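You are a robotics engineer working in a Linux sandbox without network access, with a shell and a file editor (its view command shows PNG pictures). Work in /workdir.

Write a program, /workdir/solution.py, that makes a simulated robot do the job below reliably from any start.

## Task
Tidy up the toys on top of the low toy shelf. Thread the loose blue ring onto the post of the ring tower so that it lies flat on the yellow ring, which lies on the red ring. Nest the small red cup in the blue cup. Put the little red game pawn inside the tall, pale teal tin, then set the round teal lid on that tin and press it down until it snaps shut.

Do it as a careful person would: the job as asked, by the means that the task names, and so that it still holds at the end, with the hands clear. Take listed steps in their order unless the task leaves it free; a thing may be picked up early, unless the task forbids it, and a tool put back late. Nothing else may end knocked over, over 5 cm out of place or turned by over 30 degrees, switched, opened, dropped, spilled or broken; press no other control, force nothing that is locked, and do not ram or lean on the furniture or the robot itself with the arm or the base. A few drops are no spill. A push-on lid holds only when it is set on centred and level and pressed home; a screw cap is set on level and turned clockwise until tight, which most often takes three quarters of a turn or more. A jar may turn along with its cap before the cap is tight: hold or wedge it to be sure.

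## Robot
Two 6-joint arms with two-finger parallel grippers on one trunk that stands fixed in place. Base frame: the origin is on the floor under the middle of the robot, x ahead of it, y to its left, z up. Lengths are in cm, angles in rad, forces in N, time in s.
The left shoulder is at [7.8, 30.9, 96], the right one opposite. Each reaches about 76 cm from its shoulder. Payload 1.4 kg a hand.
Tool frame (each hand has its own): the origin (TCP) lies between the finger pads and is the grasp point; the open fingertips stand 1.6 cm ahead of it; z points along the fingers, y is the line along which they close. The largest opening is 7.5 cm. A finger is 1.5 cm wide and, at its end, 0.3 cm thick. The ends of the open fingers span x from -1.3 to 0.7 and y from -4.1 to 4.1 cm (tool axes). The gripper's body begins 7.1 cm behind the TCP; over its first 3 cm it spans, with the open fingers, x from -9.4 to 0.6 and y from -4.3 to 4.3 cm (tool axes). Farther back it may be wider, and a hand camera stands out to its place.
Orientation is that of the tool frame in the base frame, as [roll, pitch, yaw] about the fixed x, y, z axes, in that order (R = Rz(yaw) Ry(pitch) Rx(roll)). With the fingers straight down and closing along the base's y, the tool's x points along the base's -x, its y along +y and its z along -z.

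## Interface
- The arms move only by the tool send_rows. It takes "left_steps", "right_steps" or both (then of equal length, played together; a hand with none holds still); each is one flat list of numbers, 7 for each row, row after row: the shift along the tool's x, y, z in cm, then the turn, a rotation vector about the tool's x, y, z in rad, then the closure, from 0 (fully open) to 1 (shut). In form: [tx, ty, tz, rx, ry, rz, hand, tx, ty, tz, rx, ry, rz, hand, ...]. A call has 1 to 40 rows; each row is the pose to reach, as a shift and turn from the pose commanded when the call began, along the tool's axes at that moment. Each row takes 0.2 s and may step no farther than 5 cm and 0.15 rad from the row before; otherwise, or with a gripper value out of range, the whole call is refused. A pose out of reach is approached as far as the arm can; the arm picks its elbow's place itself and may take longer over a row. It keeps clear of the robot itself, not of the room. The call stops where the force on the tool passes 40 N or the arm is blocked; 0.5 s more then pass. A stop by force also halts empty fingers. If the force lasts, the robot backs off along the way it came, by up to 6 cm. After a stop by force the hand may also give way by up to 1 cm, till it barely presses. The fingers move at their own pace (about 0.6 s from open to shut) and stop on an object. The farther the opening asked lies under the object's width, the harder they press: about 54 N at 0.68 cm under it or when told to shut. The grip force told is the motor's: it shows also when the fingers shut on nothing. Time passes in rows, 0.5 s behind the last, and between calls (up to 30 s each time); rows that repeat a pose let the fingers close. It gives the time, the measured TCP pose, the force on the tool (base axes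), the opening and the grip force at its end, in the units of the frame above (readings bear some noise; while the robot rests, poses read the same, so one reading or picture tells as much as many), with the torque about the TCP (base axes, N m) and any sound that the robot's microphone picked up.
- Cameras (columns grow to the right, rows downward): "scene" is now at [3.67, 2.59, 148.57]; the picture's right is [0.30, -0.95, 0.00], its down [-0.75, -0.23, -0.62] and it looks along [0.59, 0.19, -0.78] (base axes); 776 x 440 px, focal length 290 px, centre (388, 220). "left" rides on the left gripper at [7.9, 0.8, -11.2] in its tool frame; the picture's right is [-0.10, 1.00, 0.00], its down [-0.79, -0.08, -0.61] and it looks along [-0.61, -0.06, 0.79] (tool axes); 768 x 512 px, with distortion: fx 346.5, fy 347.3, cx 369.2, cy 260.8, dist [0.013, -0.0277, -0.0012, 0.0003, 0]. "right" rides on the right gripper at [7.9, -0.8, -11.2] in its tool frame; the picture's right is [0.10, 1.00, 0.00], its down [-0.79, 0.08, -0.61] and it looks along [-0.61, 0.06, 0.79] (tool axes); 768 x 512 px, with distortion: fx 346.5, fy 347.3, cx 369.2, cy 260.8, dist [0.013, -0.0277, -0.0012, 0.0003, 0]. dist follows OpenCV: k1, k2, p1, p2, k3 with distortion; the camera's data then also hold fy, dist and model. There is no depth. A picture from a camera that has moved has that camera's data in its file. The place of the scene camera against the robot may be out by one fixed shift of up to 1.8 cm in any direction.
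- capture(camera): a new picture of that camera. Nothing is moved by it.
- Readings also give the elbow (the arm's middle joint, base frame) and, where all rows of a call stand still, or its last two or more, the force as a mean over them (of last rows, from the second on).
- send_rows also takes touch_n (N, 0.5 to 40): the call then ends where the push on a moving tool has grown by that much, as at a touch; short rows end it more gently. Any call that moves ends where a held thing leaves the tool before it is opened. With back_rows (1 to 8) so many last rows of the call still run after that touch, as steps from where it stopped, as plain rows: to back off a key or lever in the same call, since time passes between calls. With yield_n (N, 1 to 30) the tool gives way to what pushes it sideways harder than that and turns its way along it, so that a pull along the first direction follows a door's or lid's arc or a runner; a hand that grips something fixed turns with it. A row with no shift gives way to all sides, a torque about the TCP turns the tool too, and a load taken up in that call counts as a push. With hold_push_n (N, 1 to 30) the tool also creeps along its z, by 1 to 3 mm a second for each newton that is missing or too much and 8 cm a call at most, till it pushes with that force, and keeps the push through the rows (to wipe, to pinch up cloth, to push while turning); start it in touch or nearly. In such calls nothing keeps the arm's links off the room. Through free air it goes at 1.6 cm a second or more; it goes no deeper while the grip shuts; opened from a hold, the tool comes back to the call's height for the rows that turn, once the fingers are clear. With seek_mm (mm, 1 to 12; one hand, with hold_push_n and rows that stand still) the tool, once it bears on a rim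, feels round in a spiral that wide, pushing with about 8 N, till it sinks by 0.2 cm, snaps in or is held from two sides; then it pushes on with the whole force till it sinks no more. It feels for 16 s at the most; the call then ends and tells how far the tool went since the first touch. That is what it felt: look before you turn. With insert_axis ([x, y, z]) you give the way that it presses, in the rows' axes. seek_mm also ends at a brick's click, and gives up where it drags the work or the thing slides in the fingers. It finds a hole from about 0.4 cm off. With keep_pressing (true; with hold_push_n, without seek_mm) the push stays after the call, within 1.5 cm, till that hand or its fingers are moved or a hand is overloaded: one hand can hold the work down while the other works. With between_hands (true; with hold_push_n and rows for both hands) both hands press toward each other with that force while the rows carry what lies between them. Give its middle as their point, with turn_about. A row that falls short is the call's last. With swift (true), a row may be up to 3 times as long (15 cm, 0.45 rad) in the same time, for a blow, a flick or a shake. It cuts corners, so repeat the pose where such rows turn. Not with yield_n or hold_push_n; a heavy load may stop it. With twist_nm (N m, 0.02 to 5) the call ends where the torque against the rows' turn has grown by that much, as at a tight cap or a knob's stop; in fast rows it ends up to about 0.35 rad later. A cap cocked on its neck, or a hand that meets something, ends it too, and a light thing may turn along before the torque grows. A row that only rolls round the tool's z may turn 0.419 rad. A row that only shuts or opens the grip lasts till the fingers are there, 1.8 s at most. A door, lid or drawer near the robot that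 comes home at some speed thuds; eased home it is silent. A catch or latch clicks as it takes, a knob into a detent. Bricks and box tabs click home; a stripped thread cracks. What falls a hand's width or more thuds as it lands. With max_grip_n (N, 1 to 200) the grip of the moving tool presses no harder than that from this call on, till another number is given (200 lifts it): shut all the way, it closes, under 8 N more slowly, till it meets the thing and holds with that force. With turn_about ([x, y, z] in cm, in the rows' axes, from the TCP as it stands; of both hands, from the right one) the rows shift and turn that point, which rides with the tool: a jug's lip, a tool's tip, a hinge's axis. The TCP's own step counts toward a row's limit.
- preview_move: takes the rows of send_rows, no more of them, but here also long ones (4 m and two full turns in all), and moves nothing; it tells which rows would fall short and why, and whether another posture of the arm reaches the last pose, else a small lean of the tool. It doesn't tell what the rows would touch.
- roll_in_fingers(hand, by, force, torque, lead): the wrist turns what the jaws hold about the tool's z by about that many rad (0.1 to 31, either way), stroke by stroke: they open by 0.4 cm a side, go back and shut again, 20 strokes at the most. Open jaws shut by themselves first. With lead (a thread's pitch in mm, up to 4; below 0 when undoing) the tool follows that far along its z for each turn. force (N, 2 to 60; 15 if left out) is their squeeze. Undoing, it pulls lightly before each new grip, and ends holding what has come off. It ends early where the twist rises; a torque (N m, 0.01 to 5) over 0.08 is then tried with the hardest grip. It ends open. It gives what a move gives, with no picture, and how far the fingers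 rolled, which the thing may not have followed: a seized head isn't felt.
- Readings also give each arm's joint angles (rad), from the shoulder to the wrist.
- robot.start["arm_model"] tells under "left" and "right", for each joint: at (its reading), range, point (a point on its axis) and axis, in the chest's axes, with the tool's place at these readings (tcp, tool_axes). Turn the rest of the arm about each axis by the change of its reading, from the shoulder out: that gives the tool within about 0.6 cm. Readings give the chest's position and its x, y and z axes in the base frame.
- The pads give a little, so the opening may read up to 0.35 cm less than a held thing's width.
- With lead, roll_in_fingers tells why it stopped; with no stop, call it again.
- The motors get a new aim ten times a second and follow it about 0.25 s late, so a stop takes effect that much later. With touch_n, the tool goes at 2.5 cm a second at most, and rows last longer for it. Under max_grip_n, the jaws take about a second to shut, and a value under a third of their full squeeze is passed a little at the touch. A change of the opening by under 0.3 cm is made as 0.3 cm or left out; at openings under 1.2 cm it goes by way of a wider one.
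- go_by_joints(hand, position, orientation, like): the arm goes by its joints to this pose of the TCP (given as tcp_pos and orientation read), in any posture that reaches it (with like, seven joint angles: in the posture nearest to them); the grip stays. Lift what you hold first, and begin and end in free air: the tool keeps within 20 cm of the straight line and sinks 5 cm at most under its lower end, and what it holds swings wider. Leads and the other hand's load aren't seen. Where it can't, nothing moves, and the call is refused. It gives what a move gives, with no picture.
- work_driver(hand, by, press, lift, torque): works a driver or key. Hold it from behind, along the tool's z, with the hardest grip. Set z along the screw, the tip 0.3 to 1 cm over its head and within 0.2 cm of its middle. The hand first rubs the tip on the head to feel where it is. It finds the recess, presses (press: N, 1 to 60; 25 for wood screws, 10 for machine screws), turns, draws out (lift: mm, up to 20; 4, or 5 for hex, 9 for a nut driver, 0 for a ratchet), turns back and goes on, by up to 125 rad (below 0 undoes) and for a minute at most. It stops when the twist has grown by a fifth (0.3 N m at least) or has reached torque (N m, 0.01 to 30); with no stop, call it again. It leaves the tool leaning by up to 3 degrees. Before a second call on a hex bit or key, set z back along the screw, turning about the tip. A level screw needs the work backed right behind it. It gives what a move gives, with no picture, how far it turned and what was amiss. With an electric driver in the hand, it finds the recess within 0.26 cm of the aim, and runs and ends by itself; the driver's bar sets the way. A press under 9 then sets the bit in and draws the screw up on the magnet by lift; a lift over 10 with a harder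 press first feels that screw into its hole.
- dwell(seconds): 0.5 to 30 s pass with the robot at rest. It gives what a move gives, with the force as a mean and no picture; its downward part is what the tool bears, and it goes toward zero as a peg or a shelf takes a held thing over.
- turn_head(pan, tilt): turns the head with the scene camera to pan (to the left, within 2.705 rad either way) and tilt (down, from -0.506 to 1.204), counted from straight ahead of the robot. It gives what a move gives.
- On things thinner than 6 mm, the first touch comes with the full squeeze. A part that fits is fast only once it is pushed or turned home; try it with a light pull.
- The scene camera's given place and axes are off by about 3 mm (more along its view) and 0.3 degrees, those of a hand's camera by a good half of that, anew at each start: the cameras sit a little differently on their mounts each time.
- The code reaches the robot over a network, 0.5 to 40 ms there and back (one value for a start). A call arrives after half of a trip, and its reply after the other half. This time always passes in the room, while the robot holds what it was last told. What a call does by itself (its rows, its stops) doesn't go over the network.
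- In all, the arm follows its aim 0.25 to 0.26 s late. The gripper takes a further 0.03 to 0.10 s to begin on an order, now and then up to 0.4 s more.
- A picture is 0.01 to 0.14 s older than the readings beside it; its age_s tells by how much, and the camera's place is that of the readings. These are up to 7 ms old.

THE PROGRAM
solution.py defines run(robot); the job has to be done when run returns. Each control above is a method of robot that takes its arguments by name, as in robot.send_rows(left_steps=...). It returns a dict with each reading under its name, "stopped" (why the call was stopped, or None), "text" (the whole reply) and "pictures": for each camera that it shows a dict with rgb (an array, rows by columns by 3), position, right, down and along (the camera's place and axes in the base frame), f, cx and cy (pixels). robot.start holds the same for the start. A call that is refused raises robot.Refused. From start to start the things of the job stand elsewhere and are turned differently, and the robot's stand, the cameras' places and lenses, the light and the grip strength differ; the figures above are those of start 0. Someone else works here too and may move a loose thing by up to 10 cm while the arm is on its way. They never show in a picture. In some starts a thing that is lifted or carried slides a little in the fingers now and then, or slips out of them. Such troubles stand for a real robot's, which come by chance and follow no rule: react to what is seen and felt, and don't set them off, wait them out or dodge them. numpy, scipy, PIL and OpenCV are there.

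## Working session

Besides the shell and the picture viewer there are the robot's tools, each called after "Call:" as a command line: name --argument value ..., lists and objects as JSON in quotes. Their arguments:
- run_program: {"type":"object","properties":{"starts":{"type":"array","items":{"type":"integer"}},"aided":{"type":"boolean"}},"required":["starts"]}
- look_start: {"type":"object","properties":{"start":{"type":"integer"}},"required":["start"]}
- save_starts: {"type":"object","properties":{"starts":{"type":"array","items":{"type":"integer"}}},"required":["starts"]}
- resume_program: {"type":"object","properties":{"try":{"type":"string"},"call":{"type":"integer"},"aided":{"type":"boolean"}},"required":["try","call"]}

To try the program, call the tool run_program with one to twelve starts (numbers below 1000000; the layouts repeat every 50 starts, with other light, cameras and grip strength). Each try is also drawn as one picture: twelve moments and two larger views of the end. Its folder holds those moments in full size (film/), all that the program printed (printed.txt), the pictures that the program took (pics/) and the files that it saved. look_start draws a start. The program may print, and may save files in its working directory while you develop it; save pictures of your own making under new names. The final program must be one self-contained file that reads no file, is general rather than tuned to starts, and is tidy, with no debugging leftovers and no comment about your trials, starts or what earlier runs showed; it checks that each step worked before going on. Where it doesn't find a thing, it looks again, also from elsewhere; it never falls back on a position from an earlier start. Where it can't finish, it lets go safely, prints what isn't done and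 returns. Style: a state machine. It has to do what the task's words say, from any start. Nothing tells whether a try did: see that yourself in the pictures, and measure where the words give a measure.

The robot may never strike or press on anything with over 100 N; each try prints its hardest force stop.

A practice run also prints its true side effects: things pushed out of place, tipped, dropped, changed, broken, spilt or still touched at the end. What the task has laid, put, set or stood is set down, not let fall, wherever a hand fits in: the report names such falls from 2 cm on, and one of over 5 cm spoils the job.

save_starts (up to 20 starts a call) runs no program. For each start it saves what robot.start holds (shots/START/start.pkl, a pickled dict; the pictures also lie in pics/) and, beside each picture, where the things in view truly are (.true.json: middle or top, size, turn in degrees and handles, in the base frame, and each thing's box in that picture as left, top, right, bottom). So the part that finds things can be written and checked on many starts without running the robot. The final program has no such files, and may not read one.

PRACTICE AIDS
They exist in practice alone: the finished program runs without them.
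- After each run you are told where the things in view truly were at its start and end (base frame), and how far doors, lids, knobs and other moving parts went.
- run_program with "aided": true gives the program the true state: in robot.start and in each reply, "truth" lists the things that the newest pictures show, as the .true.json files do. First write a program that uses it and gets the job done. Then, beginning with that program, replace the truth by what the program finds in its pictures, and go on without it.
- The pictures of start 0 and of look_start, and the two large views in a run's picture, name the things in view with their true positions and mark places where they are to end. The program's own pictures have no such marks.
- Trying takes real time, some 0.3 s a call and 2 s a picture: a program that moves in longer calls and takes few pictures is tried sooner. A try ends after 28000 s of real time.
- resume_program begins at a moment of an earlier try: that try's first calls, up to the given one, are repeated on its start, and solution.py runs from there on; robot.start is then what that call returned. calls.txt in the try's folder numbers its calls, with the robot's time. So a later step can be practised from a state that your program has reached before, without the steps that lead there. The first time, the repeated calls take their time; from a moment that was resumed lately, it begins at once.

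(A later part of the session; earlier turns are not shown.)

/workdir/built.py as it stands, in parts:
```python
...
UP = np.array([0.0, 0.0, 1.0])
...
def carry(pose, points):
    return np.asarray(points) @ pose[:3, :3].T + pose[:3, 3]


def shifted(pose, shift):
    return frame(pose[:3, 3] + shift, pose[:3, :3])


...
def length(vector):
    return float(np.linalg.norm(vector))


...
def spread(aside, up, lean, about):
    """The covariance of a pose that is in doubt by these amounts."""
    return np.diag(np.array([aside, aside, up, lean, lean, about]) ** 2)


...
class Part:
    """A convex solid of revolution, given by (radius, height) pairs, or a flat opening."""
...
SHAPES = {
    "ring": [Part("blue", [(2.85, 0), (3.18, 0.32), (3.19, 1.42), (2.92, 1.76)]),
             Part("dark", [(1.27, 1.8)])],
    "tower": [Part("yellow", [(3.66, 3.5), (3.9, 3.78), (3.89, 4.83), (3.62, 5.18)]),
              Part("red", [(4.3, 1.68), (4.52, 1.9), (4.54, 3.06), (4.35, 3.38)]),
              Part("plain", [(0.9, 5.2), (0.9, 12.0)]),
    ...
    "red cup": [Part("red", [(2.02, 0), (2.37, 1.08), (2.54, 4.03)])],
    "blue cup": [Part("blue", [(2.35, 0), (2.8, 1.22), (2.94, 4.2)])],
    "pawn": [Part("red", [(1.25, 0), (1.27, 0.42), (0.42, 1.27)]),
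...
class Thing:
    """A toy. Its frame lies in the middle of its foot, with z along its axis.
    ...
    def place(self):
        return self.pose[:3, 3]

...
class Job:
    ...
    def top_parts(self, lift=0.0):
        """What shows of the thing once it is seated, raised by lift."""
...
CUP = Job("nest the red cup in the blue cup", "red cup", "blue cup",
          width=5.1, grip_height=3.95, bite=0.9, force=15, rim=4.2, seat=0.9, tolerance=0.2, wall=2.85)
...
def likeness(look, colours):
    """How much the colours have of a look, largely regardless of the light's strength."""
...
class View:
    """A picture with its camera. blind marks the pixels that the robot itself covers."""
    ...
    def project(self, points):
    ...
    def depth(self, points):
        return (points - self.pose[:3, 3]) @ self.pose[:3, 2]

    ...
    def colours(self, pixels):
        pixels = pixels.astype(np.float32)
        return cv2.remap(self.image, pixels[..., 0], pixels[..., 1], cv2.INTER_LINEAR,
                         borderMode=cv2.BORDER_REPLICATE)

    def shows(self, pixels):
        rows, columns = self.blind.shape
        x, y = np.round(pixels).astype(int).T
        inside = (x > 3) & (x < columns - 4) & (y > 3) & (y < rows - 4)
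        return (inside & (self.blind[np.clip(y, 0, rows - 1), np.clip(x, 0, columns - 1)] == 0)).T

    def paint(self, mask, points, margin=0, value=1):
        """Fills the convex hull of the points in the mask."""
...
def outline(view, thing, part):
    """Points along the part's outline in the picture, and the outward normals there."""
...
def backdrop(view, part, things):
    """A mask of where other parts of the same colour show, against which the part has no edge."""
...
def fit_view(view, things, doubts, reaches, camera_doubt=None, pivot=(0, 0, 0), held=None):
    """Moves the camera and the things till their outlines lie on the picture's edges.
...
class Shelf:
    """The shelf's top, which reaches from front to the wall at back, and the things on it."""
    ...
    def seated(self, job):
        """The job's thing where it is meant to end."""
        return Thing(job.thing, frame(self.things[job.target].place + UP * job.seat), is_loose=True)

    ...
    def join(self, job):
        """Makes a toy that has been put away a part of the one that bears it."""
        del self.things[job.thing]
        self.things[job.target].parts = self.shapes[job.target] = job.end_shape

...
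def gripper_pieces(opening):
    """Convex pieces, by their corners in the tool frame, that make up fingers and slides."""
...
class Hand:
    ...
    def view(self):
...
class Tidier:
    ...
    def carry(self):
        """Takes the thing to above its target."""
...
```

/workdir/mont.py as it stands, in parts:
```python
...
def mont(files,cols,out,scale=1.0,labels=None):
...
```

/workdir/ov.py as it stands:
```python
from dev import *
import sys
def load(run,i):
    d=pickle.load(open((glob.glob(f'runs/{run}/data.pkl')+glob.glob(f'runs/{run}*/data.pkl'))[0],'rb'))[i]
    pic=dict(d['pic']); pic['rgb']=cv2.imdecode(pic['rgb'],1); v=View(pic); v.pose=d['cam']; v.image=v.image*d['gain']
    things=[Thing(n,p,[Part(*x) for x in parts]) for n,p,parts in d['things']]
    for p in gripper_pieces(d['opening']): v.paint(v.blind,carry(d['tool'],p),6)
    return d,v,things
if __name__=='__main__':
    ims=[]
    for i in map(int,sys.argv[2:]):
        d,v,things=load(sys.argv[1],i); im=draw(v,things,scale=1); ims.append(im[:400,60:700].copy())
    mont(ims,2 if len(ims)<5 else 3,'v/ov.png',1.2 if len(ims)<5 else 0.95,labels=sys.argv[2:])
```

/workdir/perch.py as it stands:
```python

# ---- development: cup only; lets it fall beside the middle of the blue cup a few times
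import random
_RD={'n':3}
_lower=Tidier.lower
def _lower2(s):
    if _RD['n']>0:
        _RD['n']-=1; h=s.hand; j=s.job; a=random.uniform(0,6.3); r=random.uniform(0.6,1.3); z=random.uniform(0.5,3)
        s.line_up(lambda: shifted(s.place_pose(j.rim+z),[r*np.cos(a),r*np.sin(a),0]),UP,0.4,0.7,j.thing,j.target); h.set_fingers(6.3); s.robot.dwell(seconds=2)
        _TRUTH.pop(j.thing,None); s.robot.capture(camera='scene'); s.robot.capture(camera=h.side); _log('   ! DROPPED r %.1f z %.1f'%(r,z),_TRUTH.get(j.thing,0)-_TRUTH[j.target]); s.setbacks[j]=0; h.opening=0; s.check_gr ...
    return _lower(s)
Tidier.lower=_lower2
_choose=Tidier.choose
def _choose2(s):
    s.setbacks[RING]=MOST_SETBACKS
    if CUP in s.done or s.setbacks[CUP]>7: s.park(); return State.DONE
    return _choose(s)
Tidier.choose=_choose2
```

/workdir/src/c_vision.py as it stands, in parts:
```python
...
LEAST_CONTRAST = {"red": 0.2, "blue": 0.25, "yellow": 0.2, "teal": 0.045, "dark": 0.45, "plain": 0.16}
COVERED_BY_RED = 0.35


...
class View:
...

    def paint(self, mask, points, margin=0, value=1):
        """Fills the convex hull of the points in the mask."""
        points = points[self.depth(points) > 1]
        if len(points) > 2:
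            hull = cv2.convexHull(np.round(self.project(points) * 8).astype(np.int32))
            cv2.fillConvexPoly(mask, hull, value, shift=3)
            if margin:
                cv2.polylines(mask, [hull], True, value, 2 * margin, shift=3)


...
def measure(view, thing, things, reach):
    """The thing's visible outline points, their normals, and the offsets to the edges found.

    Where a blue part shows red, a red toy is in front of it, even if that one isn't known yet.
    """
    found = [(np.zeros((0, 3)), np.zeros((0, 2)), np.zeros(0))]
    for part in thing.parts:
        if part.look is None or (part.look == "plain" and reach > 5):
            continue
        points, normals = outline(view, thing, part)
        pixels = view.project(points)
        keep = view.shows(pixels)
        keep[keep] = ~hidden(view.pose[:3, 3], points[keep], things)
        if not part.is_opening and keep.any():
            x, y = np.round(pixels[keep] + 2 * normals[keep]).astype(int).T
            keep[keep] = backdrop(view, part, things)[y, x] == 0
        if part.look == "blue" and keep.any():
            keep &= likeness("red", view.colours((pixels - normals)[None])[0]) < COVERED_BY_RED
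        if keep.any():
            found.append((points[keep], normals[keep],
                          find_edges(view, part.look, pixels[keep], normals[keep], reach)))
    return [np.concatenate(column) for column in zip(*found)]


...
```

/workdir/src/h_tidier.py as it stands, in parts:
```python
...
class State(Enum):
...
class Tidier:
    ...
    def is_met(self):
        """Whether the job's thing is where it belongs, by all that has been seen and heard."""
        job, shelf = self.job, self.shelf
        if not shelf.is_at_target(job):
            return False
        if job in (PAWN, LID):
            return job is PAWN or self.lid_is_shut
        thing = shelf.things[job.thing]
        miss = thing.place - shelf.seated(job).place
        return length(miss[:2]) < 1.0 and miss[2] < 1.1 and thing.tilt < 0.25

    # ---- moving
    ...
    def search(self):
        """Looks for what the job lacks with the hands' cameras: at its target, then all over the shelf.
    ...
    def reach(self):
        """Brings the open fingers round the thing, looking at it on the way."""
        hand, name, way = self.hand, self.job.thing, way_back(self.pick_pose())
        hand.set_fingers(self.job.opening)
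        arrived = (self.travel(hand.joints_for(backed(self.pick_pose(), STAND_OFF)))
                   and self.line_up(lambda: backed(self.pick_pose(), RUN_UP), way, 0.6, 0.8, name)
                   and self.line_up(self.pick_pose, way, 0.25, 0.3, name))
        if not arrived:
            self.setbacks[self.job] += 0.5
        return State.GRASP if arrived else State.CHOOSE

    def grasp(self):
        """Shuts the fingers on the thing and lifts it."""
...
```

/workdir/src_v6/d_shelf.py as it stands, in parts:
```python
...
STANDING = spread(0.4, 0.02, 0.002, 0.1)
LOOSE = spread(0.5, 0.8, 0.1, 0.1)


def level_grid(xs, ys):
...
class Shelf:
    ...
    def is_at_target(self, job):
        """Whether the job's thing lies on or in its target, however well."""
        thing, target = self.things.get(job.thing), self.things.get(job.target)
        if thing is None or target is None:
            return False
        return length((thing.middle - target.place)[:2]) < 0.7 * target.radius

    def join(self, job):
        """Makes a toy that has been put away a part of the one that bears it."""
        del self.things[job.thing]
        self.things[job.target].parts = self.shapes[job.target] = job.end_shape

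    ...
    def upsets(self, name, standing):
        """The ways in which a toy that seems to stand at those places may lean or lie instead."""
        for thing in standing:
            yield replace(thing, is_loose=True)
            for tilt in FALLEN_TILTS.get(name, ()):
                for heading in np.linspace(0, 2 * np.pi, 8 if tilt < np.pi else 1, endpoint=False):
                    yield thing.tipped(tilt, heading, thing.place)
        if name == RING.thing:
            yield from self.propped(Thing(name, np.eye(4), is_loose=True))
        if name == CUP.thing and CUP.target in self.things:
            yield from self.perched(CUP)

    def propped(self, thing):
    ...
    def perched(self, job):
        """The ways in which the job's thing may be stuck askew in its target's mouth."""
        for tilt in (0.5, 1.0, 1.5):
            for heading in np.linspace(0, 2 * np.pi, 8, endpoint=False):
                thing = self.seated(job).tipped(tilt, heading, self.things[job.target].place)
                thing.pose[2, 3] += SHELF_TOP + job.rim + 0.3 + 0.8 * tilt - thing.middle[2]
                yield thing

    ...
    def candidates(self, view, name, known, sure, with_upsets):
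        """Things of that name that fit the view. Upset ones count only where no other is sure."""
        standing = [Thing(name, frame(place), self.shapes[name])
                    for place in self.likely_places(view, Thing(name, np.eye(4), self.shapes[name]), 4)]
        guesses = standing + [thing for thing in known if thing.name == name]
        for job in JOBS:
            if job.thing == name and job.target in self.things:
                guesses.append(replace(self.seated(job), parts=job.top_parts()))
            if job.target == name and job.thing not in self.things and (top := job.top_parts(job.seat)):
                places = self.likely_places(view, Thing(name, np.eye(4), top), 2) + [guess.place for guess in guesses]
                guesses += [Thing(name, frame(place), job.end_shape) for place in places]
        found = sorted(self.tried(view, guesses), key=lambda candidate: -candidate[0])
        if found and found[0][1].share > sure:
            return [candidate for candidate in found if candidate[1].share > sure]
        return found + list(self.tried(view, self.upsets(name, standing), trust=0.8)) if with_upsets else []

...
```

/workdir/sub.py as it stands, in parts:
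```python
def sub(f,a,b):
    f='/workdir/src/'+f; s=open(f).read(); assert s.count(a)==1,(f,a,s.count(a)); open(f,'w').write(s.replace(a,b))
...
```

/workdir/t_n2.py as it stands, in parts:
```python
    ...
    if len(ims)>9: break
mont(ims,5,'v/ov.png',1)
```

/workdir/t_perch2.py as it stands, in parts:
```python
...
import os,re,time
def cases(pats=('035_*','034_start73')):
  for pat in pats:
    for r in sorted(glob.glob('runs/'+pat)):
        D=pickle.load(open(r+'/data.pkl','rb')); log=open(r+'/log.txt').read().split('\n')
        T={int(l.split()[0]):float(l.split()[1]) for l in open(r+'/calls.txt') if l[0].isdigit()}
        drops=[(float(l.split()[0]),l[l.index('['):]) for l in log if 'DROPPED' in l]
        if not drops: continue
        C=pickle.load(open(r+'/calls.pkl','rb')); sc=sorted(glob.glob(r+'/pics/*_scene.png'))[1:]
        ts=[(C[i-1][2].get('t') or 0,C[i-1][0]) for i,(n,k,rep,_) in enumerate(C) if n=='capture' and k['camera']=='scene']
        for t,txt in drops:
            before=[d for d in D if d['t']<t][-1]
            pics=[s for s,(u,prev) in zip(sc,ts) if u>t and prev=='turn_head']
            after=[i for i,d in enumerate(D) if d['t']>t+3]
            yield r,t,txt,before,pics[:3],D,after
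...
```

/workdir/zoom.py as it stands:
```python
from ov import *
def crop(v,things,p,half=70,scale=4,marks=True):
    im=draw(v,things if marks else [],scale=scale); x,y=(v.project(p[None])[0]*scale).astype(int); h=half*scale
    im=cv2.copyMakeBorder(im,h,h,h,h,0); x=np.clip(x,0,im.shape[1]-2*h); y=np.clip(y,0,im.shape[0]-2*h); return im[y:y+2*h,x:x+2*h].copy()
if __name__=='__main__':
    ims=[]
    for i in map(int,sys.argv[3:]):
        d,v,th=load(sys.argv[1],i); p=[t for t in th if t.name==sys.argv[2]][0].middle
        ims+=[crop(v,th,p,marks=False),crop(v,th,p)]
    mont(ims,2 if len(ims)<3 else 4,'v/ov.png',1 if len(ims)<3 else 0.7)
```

```bash
cd /workdir; cat > t_seat.py <<'EOF'
from ov import *
from zoom import crop
import os
def views(pats=('029_*','03[2-9]_*')):
  for pat in pats:
    for r in sorted(glob.glob('runs/'+pat)):
        if not os.path.exists(r+'/data.pkl'): continue
        D=pickle.load(open(r+'/data.pkl','rb')); n=0
        for i,d in enumerate(D):
            T=d['truth']; names=[x[0] for x in d['things']]
            if d['job']!='red cup' or d['held'] or 'red cup' not in T or 'blue cup' not in names or 'blue cup' not in T: continue
            rel=T['red cup']-T['blue cup']
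            if length(rel[:2])>1.5 or T['blue cup'][3]>3: continue
            pic=dict(d['pic']); pic['rgb']=cv2.imdecode(pic['rgb'],1); v=View(pic); v.pose=d['cam']; v.image=v.image*d['gain']
            for p in gripper_pieces(d['opening']): v.paint(v.blind,carry(d['tool'],p),6)
            sh=Shelf.__new__(Shelf); sh.back=d['back']; sh.front=sh.back-31; sh.shapes=dict(SHAPES); sh.gains={}
            sh.things={n:Thing(n,p,[Part(*x) for x in parts]) for n,p,parts in d['things'] if n!='red cup'}
            sh.things['blue cup'].parts=SHAPES['blue cup']
            if v.depth(sh.things['blue cup'].place)<5: continue
            yield r[5:],i,d,v,sh,rel
if __name__=='__main__':
    rows=[]
    for r,i,d,v,sh,rel in views():
        o=[]
        for doubt in (spread(0.12,0.25,0.02,0.01),):
            t=replace(sh.seated(CUP),parts=CUP.top_parts()); t.pose=shifted(t.pose,0.2*UP); p0=t.place.copy()
            sc=v.focal[0]/v.depth(t.place)
            m=fit_view(v,[t,*sh.things.values()],{t.name:doubt},[max(3,round(sc*x)) for x in (0.5,0.3,0,0)]).matches[t.name]
            rows.append((rel[3]>8,m.share,m.expected,r,i,t.place-p0,np.degrees(t.tilt),rel,d['tool'][2,3]))
    for per in (0,1):
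        R=sorted([x for x in rows if x[0]==per and x[2]>20],key=lambda x:x[1]*(1-2*per)); print('perched' if per else 'nested',len(R),np.percentile([x[1] for x in R],[0,5,25,50,75,95,100]))
        for x in R[:16]: print('  %.2f/%d %s %d'%x[1:5],x[5],'%.0f'%x[6],x[7],'%.0f'%x[8])
EOF
python t_seat.py
```

```text
nested 93 [0.48 0.56 0.65 0.79 0.83 0.87 0.92]
  0.48/54 037_start37 11 [-0.05 -0.02  0.1 ] 0 [ 0.1 -0.1  1.   4. ] 90
  0.53/54 037_start30 31 [ 0.06 -0.07  0.06] 1 [ 0.  -0.1  1.   4. ] 90
  0.54/49 029_start74 20 [-0.12  0.04 -0.23] 1 [0. 0. 1. 3.] 90
  0.56/53 037_start37 12 [-0.06 -0.03  0.04] 1 [ 0.1 -0.1  1.   4. ] 90
  0.56/42 035_start4 11 [-0.07  0.01 -0.18] 1 [-0.1 -0.1  1.   4. ] 90
  0.56/49 037_start28 12 [-0.12  0.06 -0.17] 1 [-0.1  0.   1.   3. ] 90
  0.56/48 035_start10 11 [-0.02  0.02  0.  ] 0 [0.1 0.  1.  2. ] 90
  0.57/49 037_start9 22 [-0.1   0.06 -0.27] 1 [0.1 0.1 0.9 4. ] 90
  0.58/72 035_start14 47 [-0.05 -0.04  0.2 ] 1 [ 0.  -0.1  1.2  1. ] 83
  0.59/48 037_start9 23 [ 0.03  0.08 -0.16] 1 [0.1 0.1 0.9 4. ] 90
  0.59/54 037_start17 15 [-0.03 -0.    0.12] 0 [ 0.1 -0.1  1.   3. ] 90
  0.60/63 037_start130 24 [-0.14  0.07 -0.15] 1 [-0.1  0.   1.   3. ] 88
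  0.61/47 036_start1 16 [-0.02  0.12 -0.19] 1 [0. 0. 1. 4.] 90
  0.61/50 037_start37 21 [-0.03 -0.1   0.11] 1 [ 0.1 -0.1  1.   4. ] 90
  0.61/53 037_start28 11 [-0.    0.06  0.1 ] 1 [-0.1  0.   1.   3. ] 90
  0.61/77 029_start53 26 [-0.1   0.03 -0.06] 2 [0.  0.  1.1 1. ] 82
perched 172 [0.   0.22 0.45 0.5  0.54 0.57 0.72]
  0.72/49 037_start80 33 [ 0.07  0.01 -0.2 ] 0 [-0.1 -0.1  1.5 32. ] 77
  0.67/54 036_start30 12 [0.04 0.14 0.23] 1 [-0.1  0.2  1.5 31. ] 90
  0.65/64 035_start1 16 [ 0.02  0.06 -0.13] 0 [-0.2  0.1  1.9 37. ] 77
  0.62/54 037_start12 12 [-0.01  0.15  0.13] 1 [-0.1  0.2  1.7 34. ] 90
  0.62/54 037_start30 15 [ 0.01 -0.01 -0.2 ] 0 [-0.1 -0.3  2.  30. ] 77
  0.60/71 036_start33 34 [-0.01  0.02 -0.16] 0 [ 0.2 -0.2  1.8 31. ] 84
  0.59/63 037_start2 12 [-0.04  0.02 -0.09] 0 [ 0.2  0.   1.2 36. ] 88
  0.59/66 035_start1 17 [ 0.02  0.03 -0.17] 1 [-0.2  0.1  1.9 37. ] 77
  0.58/61 037_start30 22 [-0.04 -0.02 -0.13] 0 [ 0.1  0.1  1.6 34. ] 88
  0.57/62 037_start9 12 [-0.03 -0.02 -0.18] 0 [ 0.1 -0.2  1.7 34. ] 88
  0.57/62 036_start20 32 [-0.05 -0.01 -0.11] 0 [ 0.2  0.2  1.3 36. ] 89
  0.57/50 035_start35 27 [-0.06 -0.07 -0.26] 1 [ 0.3 -0.1  1.4 31. ] 90
  0.56/62 036_start33 14 [-0.03  0.08 -0.22] 0 [-0.2  0.   1.5 33. ] 79
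  0.56/69 035_start14 18 [-0.03 -0.   -0.19] 0 [ 0.3  0.   1.5 31. ] 84
  0.56/66 037_start2 25 [ 0.03 -0.09 -0.18] 0 [-0.2 -0.3  1.5 31. ] 77
  0.56/61 036_start14 17 [-0.03  0.04 -0.12] 0 [ 0.2  0.   1.8 34. ] 89
```

```bash
cd /workdir; cat > t_seat2.py <<'EOF'
from t_seat import *
want=[('037_start37',11),('037_start37',12),('037_start30',31),('029_start74',20),('035_start4',11),('037_start80',33),('036_start30',12),('035_start1',16),('037_start12',12),('037_start12',13)]
ims={}
for r,i,d,v,sh,rel in views():
    if (r,i) in want:
        t=replace(sh.seated(CUP),parts=CUP.top_parts()); t.pose=shifted(t.pose,0.2*UP); sc=v.focal[0]/v.depth(t.place)
        fit_view(v,[t,*sh.things.values()],{t.name:spread(0.12,0.25,0.02,0.01)},[max(3,round(sc*x)) for x in (0.5,0.3,0,0)])
        ims[r,i]=cv2.resize(crop(v,[t,*sh.things.values()],t.place+3*UP,half=int(sc*4.8),scale=3),(300,300))
mont([ims[k] for k in want],5,'v/ov.png',1)
EOF
python t_seat2.py
```

```text
(no output)
```

View /workdir/v/ov.png

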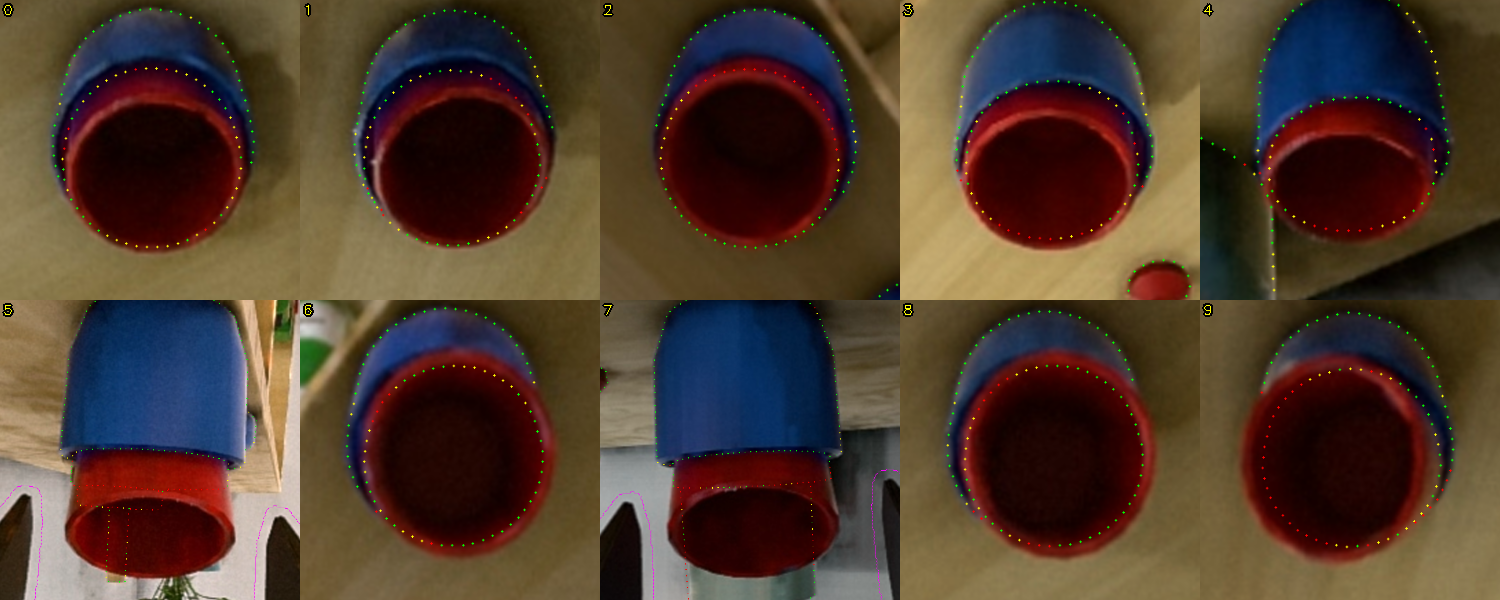

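```bash
cd /workdir; cat > t_seat3.py <<'EOF'
from t_seat import *
def stray(v,sh,r,top,low=3.6):
    b=sh.things['blue cup']; part=Part('red',[(r,low),(r,top)]); env=Thing('red cup',b.pose,[part])
    pts,nor=outline(v,env,part); px=v.project(pts); keep=v.shows(px)
    if keep.sum()<5: return np.nan
    x,y=np.round(px[keep]).astype(int).T; keep[keep]=backdrop(v,part,list(sh.things.values()))[y,x]==0
    return (likeness('red',v.colours(px[None])[0])[keep]>0.35).mean()
if __name__=='__main__':
  V=list(views())
  for r_,top in ((2.9,5.5),(2.9,5.8),(3.0,5.6),(2.8,5.6),(3.1,5.8)):
    rows=[(rel[3]>8,stray(v,sh,r_,top),r,i,rel,d['tool'][2,3]) for r,i,d,v,sh,rel in V]
    print('==',r_,top)
    for per in (0,1):
        R=sorted([x for x in rows if x[0]==per and np.isfinite(x[1])],key=lambda x:x[1]*(2*per-1)); print('perched' if per else 'nested',len(R),np.percentile([x[1] for x in R],[0,5,25,50,75,95,100]))
        print('    ',' | '.join('%.2f %s %d z%.0f'%(x[1],x[2],x[3],x[5]) for x in R[:6]))
EOF
python t_seat3.py
```

```text
== 2.9 5.5
nested 93 [0.   0.   0.   0.   0.   0.   0.03]
     0.03 034_start114 24 z83 | 0.00 029_start50 25 z82 | 0.00 029_start53 26 z82 | 0.00 029_start55 24 z82 | 0.00 029_start58 23 z83 | 0.00 029_start62 28 z82
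perched 173 [0.   0.23 0.29 0.31 0.35 0.68 0.85]
     0.00 035_start30 55 z90 | 0.00 035_start30 57 z88 | 0.08 035_start14 36 z90 | 0.09 037_start2 31 z90 | 0.11 036_start20 11 z90 | 0.13 037_start30 14 z79
== 2.9 5.8
nested 93 [0.   0.   0.   0.   0.   0.   0.03]
     0.03 034_start114 24 z83 | 0.00 029_start50 25 z82 | 0.00 029_start53 26 z82 | 0.00 029_start55 24 z82 | 0.00 029_start58 23 z83 | 0.00 029_start62 28 z82
perched 173 [0.   0.17 0.27 0.3  0.34 0.63 0.84]
     0.00 035_start30 55 z90 | 0.00 035_start30 57 z88 | 0.00 037_start21 12 z90 | 0.07 035_start14 36 z90 | 0.09 036_start20 11 z90 | 0.09 037_start2 31 z90
== 3.0 5.6
nested 93 [0. 0. 0. 0. 0. 0. 0.]
     0.00 029_start50 25 z82 | 0.00 029_start53 26 z82 | 0.00 029_start55 24 z82 | 0.00 029_start58 23 z83 | 0.00 029_start62 28 z82 | 0.00 029_start66 31 z82
perched 173 [0.   0.13 0.27 0.3  0.33 0.62 0.76]
     0.00 035_start14 36 z90 | 0.00 035_start30 55 z90 | 0.00 035_start30 57 z88 | 0.02 036_start20 11 z90 | 0.05 037_start2 31 z90 | 0.07 037_start21 12 z90
== 2.8 5.6
nested 93 [0.   0.   0.   0.   0.   0.04 0.1 ]
     0.10 037_start17 22 z87 | 0.06 037_start30 31 z90 | 0.06 036_start1 16 z90 | 0.05 037_start37 12 z90 | 0.04 035_start4 11 z90 | 0.03 029_start74 20 z90
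perched 173 [0.   0.28 0.3  0.33 0.36 0.7  0.86]
     0.00 035_start30 55 z90 | 0.00 035_start30 57 z88 | 0.12 037_start30 14 z79 | 0.15 037_start80 32 z79 | 0.16 035_start14 36 z90 | 0.23 036_start20 11 z90
== 3.1 5.8
nested 93 [0. 0. 0. 0. 0. 0. 0.]
     0.00 029_start50 25 z82 | 0.00 029_start53 26 z82 | 0.00 029_start55 24 z82 | 0.00 029_start58 23 z83 | 0.00 029_start62 28 z82 | 0.00 029_start66 31 z82
perched 173 [0.   0.07 0.17 0.28 0.31 0.55 0.66]
     0.00 035_start14 36 z90 | 0.00 035_start30 55 z90 | 0.00 035_start30 57 z88 | 0.00 036_start20 11 z90 | 0.00 037_start2 31 z90 | 0.00 037_start21 12 z90
```

```bash
cd /workdir; cp src_v6/h_tidier.py src/h_tidier.py; python - <<'EOF'
from sub import *
sub('c_vision.py','''        if part.look == "blue" and keep.any():
            keep &= likeness("red", view.colours((pixels - normals)[None])[0]) < COVERED_BY_RED
''','''        if part.look == "blue":
            keep[keep] = ~view.shows_red(pixels[keep] - normals[keep])
''')
sub('c_vision.py','''COVERED_BY_RED = 0.35
''','')
sub('c_vision.py','''    def paint(self, mask''','''    def shows_red(self, pixels):
        x, y = np.round(pixels).astype(int).T
        return likeness("red", self.image[y, x]) > 0.35

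    def paint(self, mask''')
sub('d_shelf.py','''LOOSE = spread(0.5, 0.8, 0.1, 0.1)
''','''LOOSE = spread(0.5, 0.8, 0.1, 0.1)
NESTED_ROOM = Part("red", [(2.9, 3.6), (2.9, 5.5)])
''')
sub('d_shelf.py','''    def join(self, job):''','''    def sticks_out(self, view, job):
        """Whether the job is the cup's, and red shows beyond the room that the nested cup takes."""
        if job is not CUP:
            return False
        pixels = view.project(outline(view, self.things[job.target], NESTED_ROOM)[0])
        pixels = pixels[view.shows(pixels)]
        others = [thing for thing in self.things.values() if thing.name != job.thing]
        x, y = np.round(pixels).astype(int).T
        stray = view.shows_red(pixels) & (backdrop(view, NESTED_ROOM, others)[y, x] == 0)
        return stray.sum() > 0.06 * len(stray)

    def join(self, job):''')
sub('d_shelf.py','''            if job.thing == name and job.target in self.things:
''','''            if job.thing == name and job.target in self.things and not self.sticks_out(view, job):
''')
sub('h_tidier.py','''        miss = thing.place - shelf.seated(job).place
        return length(miss[:2]) < 1.0 and miss[2] < 1.1 and thing.tilt < 0.25
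''','''        if job is CUP:
            return not thing.has_fallen and not shelf.sticks_out(self.view, job)
        miss = thing.place - shelf.seated(job).place
        return length(miss[:2]) < 1.0 and miss[2] < 1.1 and thing.tilt < 0.25
''')
EOF
sed -i "s/pats=('035_\*','034_start73')/pats=('03[5-7]_*',)/" t_perch2.py; python t_perch2.py | cut -c1-150
```

```text
035_start1 71.9 [-0.2  0.1  1.9 37. ] 7.4/9 0.82 | blue [0. 0. 0.] red (array([-0.1,  0.4,  4.7]), 29, True) | blue [-0.2  0.3 -0. ] red (array([-0.2,
035_start1 130.7 [ 0.  -0.2  1.3 35. ] 6.3/7 0.91 | blue [0. 0. 0.] red (array([-0.1,  0. ,  4.7]), 29, True) | blue [-0.3  0.2 -0. ] red (array([-0.3
035_start10 70.5 [0.1 0.  1.  2. ] 7.3/8 0.92 | blue [0. 0. 0.] red (array([0.1, 0.1, 5.4]), 56, True) | blue [-0.1  0.1 -0. ] red (array([-0.2,  0.1,
035_start14 94.9 [-0.3 -0.3  3.  15. ] 9.5/11 0.86 | blue [0. 0. 0.] red (array([0.1, 0.2, 5.4]), 56, True) | blue [-0.2 -0.1  0. ] red (array([0. , 0
035_start14 160.3 [ 0.2  0.1  1.4 31. ] 9.4/10 0.94 | blue [0. 0. 0.] red (array([0. , 0.1, 5. ]), 29, True) | blue [-0.1 -0.1 -0. ] red (array([0. , 
035_start14 205.6 [-0.3 -0.1  1.7 29. ] 8.1/10 0.81 | blue [0. 0. 0.] red (array([-0.1, -0.1,  4.8]), 29, True) | blue [-0.1 -0.1 -0. ] red (array([-0
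035_start20 70.2 [-0.1  0.2  1.3 35. ] 5.8/6 0.97 | blue [0. 0. 0.] red (array([-0.1,  0.3,  5. ]), 57, True) | blue [-0.2  0.1 -0. ] red (array([-0.3
035_start23 64.5 [-0.1 -0.5  3.5 11. ] 7.6/8 0.95 | blue [0. 0. 0.] red None | blue [-0.3  0.1 -0. ] red (array([-0.5,  0.3,  5.1]), 55, True)
035_start30 75.2 [ 0.1 -0.1  1.5 38. ] 8.8/10 0.88 | blue [0. 0. 0.] red (array([ 0., -0.,  5.]), 28, True) | blue [-0.1  0.1 -0. ] red (array([-0.,  
035_start35 77.0 [ 0.1  0.2  1.9 35. ] 6.9/8 0.86 | blue [0. 0. 0.] red (array([0.2, 0.3, 5.5]), 56, True) | blue [-0.2  0.  -0. ] red (array([0.1, 0.
035_start35 145.6 [ 0.3 -0.1  1.4 31. ] 7.8/9 0.87 | blue [0. 0. 0.] red (array([ 0.2, -0.3,  5.3]), 29, True) | blue [ 0.2 -0.4  0.1] red (array([ 0.
035_start35 230.7 [ 0.  -0.3  1.9 31. ] 7.0/7 1.00 | blue [0. 0. 0.] red (array([-0.1, -0.5,  5.4]), 56, True) | blue [-0.1 -0.1 -0. ] red (array([-0.
035_start4 67.7 [-0.1 -0.1  1.   4. ] 7.7/8 0.97 | blue [0. 0. 0.] red (array([-0. ,  0.2,  2.8]), 1, True) | blue [-0.1  0.1 -0. ] red (array([-0.2, 
036_start1 106.7 [0. 0. 1. 4.] 9.7/10 0.97 | blue [0. 0. 0.] red (array([-0. ,  0.1,  2.9]), 0, True) | blue [-0.  0. -0.] red (array([-0. ,  0.1,  2.
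036_start14 106.1 [ 0.2  0.   1.8 34. ] 8.5/9 0.95 | blue [0. 0. 0.] red (array([0.2, 0.2, 5.5]), 55, True) | blue [-0.1  0.  -0. ] red (array([0.1, 0
036_start14 153.5 [ 0.   0.1  1.4 38. ] 8.7/11 0.79 | blue [0. 0. 0.] red (array([0.2, 0.4, 5.5]), 56, True) | blue [-0.1 -0.  -0. ] red (array([0.2, 
036_start14 203.9 [-0.2  0.2  1.4 30. ] 9.5/12 0.80 | blue [0. 0. 0.] red (array([0.1, 0.1, 3.1]), 1, True) | blue None red (array([ 1.6, -0.1,  2. ])
036_start20 69.5 [-0.2  0.1  1.5 31. ] 5.8/8 0.72 | blue [0. 0. 0.] red (array([-0.1,  0.4,  4.8]), 29, True) | blue None red (array([0.7, 0.5, 2. ]),
036_start20 121.9 [-0.1 -0.2  1.5 32. ] 7.1/8 0.89 | blue [0. 0. 0.] red (array([-0.1, -0.2,  4.8]), 29, True) | blue [-0.2 -0.3 -0. ] red (array([-0.
036_start20 179.9 [ 0.2  0.2  1.3 36. ] 5.8/6 0.97 | blue [0. 0. 0.] red (array([0.3, 0.2, 5.5]), 55, True) | blue [-0.  0. -0.] red (array([0.3, 0.1,
036_start26 90.1 [-0.1  0.2  1.8 30. ] 5.9/7 0.85 | blue [0. 0. 0.] red (array([-0.1,  0.1,  5.1]), 57, True) | blue [-0.2 -0.1 -0. ] red (array([-0.2
036_start26 140.1 [ 0.3  0.1  1.8 34. ] 7.2/9 0.80 | blue [0. 0. 0.] red (array([0.1, 0.2, 5. ]), 29, True) | blue None red (array([ 2. , -0.1,  2. ])
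036_start26 251.7 [-0.2 -0.1  1.8 29. ] 6.9/8 0.86 | blue [0. 0. 0.] red (array([ 0.1, -0.1,  5. ]), 27, True) | blue [ 0.3 -0.2 -0.1] red (array([ 0.
036_start30 72.1 [-0.1  0.2  1.5 31. ] 7.5/9 0.83 | blue [0. 0. 0.] red (array([-0.1,  0.6,  5.2]), 56, True) | blue [-0.1  0.1 -0. ] red (array([-0.1
036_start33 64.0 [-0.2  0.   1.5 33. ] 7.3/9 0.82 | blue [0. 0. 0.] red (array([-0.1, -0.1,  4.8]), 29, True) | blue [-0.1 -0.1 -0. ] red (array([-0.2
036_start33 123.8 [ 0.2 -0.2  1.5 31. ] 6.9/7 0.99 | blue [0. 0. 0.] red (array([0.2, 0. , 5.5]), 55, True) | blue None red (array([ 1.9, -0.3,  2. ])
036_start33 185.4 [ 0.2 -0.2  1.8 31. ] 7.7/8 0.97 | blue [0. 0. 0.] red (array([ 0.2, -0.2,  5.6]), 56, True) | blue [ 0.2  0.2 -0. ] red (array([ 0.
036_start35 77.0 [-0.1  0.   1.   4. ] 6.9/8 0.86 | blue [0. 0. 0.] red (array([-0.1,  0.2,  4.8]), 59, True) | blue [-0.   0.1 -0. ] red (array([-0.1
036_start7 67.9 [-0.2  0.   1.5 32. ] 9.5/11 0.87 | blue [0. 0. 0.] red (array([-0.1, -0.1,  2.9]), 1, True) | blue [-0.2 -0.2 -0. ] red (array([-0.2,
036_start7 120.2 [0.  0.  0.8 0. ] 8.4/12 0.70 | blue [0. 0. 0.] red (array([-0.1,  0.2,  4.6]), 29, True) | blue [-0.2  0.  -0. ] red (array([-0.2,  
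037_start12 66.9 [-0.1  0.2  1.7 34. ] 6.9/8 0.86 | blue [0. 0. 0.] red (array([-0.1,  0.2,  4.8]), 29, True) | blue [-0.1  0.1 -0. ] red (array([-0.2
037_start130 79.0 [ 0.2 -0.2  1.5 31. ] 7.1/8 0.88 | blue [0. 0. 0.] red (array([ 0.2, -0.2,  5.5]), 56, True) | blue [-0.2  0.  -0. ] red (array([-0.
037_start130 130.5 [-0.1  0.   1.   3. ] 7.5/8 0.94 | blue [0. 0. 0.] red (array([-0. ,  0.1,  4.8]), 29, True) | blue [-0.2  0.  -0. ] red (array([-0
037_start130 174.6 [ 0.1  0.   1.2 41. ] 4.9/8 0.62 | blue [0. 0. 0.] red (array([0.1, 0.3, 5.4]), 56, True) | blue [-0.4  0.2 -0. ] red (array([-0.4,
037_start17 76.4 [ 0.1 -0.1  1.   3. ] 8.0/9 0.88 | blue [0. 0. 0.] red (array([-0. ,  0. ,  3.1]), 1, True) | blue [ 0.1  0.  -0. ] red (array([0., 0
037_start2 67.2 [ 0.2  0.   1.2 36. ] 7.0/7 1.00 | blue [0. 0. 0.] red (array([0.2, 0. , 5.6]), 55, True) | blue [-0. -0. -0.] red (array([ 0.2, -0. ,
037_start2 125.8 [-0.2 -0.3  1.5 31. ] 6.8/9 0.75 | blue [0. 0. 0.] red (array([-0.3, -0.4,  5.3]), 86, True) | blue [-0.1  0.1 -0. ] red (array([-0.4
037_start2 176.7 [-0.2 -0.1  1.3 35. ] 6.8/8 0.85 | blue [0. 0. 0.] red (array([-0. , -0.1,  4.9]), 29, True) | blue [ 0.2 -0.1 -0. ] red (array([0.1,
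037_start21 71.2 [-0.1  0.2  1.2 39. ] 7.5/8 0.94 | blue [0. 0. 0.] red (array([-0.1, -0. ,  4.8]), 29, True) | blue [-0.1 -0.  -0. ] red (array([-0.2
037_start28 65.1 [-0.1  0.   1.   3. ] 7.8/8 0.97 | blue [0. 0. 0.] red (array([-0.1,  0. ,  2.9]), 2, True) | blue [-0.2  0.1 -0. ] red (array([-0.2,
037_start30 69.8 [-0.1 -0.3  2.  30. ] 8.7/10 0.87 | blue [0. 0. 0.] red (array([-0. , -0. ,  4.9]), 28, True) | blue [-0.1  0.  -0. ] red (array([-0.
037_start30 127.2 [ 0.1  0.1  1.6 34. ] 9.7/12 0.81 | blue [0. 0. 0.] red (array([0.1, 0. , 5. ]), 28, True) | blue [-0.1  0.  -0. ] red (array([0., 0
037_start30 176.1 [ 0.  -0.1  1.   4. ] 8.6/9 0.96 | blue [0. 0. 0.] red (array([ 0.1, -0.1,  3.1]), 0, True) | blue [ 0.2 -0.  -0. ] red (array([ 0.2
037_start37 68.8 [ 0.1 -0.1  1.   4. ] 8.8/9 0.98 | blue [0. 0. 0.] red (array([-0.3,  0.4,  4.5]), 29, True) | blue [-0.1  0.2 -0. ] red (array([-0.2
037_start80 75.5 [ 0.2  0.2  1.5 31. ] 5.6/7 0.80 | blue [0. 0. 0.] red (array([0. , 0. , 4.9]), 28, True) | blue [-0.2 -0.1 -0. ] red (array([-0.1, -
037_start80 134.9 [-0.2  0.1  1.9 37. ] 5.5/7 0.78 | blue [0. 0. 0.] red (array([-0.2,  0.4,  4.6]), 28, True) | blue [-0.4  0.2 -0. ] red (array([-0.
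037_start80 188.4 [-0.1 -0.1  1.5 32. ] 5.1/7 0.73 | blue [0. 0. 0.] red (array([-0.2, -0.2,  5. ]), 57, True) | blue [-0.4  0.3 -0. ] red (array([-0.
037_start9 66.5 [ 0.1 -0.2  1.7 34. ] 9.4/12 0.78 | blue [0. 0. 0.] red (array([-0. , -0.1,  5. ]), 29, True) | blue [-0.1  0.1  0. ] red (array([-0.1
037_start9 117.8 [0.1 0.1 0.9 4. ] 8.2/10 0.82 | blue [0. 0. 0.] red (array([-0.2,  0.1,  4.6]), 30, True) | blue [-0.1  0.2 -0. ] red (array([-0.2,  
```

```bash
cd /workdir; python - <<'EOF'
from sub import *
sub('d_shelf.py','''            if job.thing == name and job.target in self.things and not self.sticks_out(view, job):
                guesses.append(replace(self.seated(job), parts=job.top_parts()))
''','''            if job.thing == name and job.target in self.things:
                seated = replace(self.seated(job), parts=job.top_parts())
                guesses += self.perched(job) if self.sticks_out(view, job) else [seated]
''')
sub('d_shelf.py','''        if name == CUP.thing and CUP.target in self.things:
            yield from self.perched(CUP)
''','')
sub('h_tidier.py','''            self.setbacks[self.job] += 0.5
        return State.GRASP if arrived else State.CHOOSE
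''','''            self.setbacks[self.job] += 0.5
            return State.CHOOSE
        return State.CHECK if self.is_met() else State.GRASP
''')
EOF
cat > t_seat4.py <<'EOF'
from t_seat import *
C=Counter()
for r,i,d,v,sh,rel in views():
    if d['tool'][2,3]<81: continue
    sh.search(v,['red cup'],0.8); x=sh.things.get('red cup'); per=rel[3]>8
    met=x is not None and sh.is_at_target(CUP) and not x.has_fallen and not sh.sticks_out(v,CUP)
    k=('perched' if per else 'nested', 'none' if x is None else 'met' if met else 'at' if sh.is_at_target(CUP) else 'elsewhere'); C[k]+=1
    if k not in(('perched','at'),('nested','met')) or (per and abs(np.degrees(x.tilt)-rel[3])>15): print(r,i,k,rel,x and (x.middle-sh.things['blue cup'].place,np.degrees(x.tilt).round()),flush=True)
print(C)
EOF
python t_seat4.py; ./mk.sh hooks.py perch.py
```

```text
035_start1 12 ('perched', 'at') [-0.2  0.1  1.9 37. ] (array([-0.16, -0.62,  5.18]), np.float64(54.0))
035_start30 32 ('perched', 'elsewhere') [ 0.1 -0.1  1.5 38. ] (array([-18.92,  48.51,   2.34]), np.float64(180.0))
035_start30 55 ('perched', 'none') [ 0.1 -0.1  1.5 38. ] None
035_start30 56 ('perched', 'elsewhere') [ 0.1 -0.1  1.5 38. ] (array([-21.41,   9.55,   2.02]), np.float64(0.0))
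035_start30 57 ('perched', 'none') [ 0.1 -0.1  1.5 38. ] None
035_start35 28 ('perched', 'at') [ 0.3 -0.1  1.4 31. ] (array([-0.06, -0.06,  5.27]), np.float64(58.0))
036_start33 22 ('perched', 'at') [ 0.2 -0.2  1.5 31. ] (array([0.03, 0.02, 5.12]), np.float64(56.0))
037_start2 11 ('perched', 'at') [ 0.2  0.   1.2 36. ] (array([-0.07,  0.21,  5.36]), np.float64(58.0))
Counter({('perched', 'at'): 106, ('nested', 'met'): 86, ('perched', 'elsewhere'): 2, ('perched', 'none'): 2})
1867 solution.py
```

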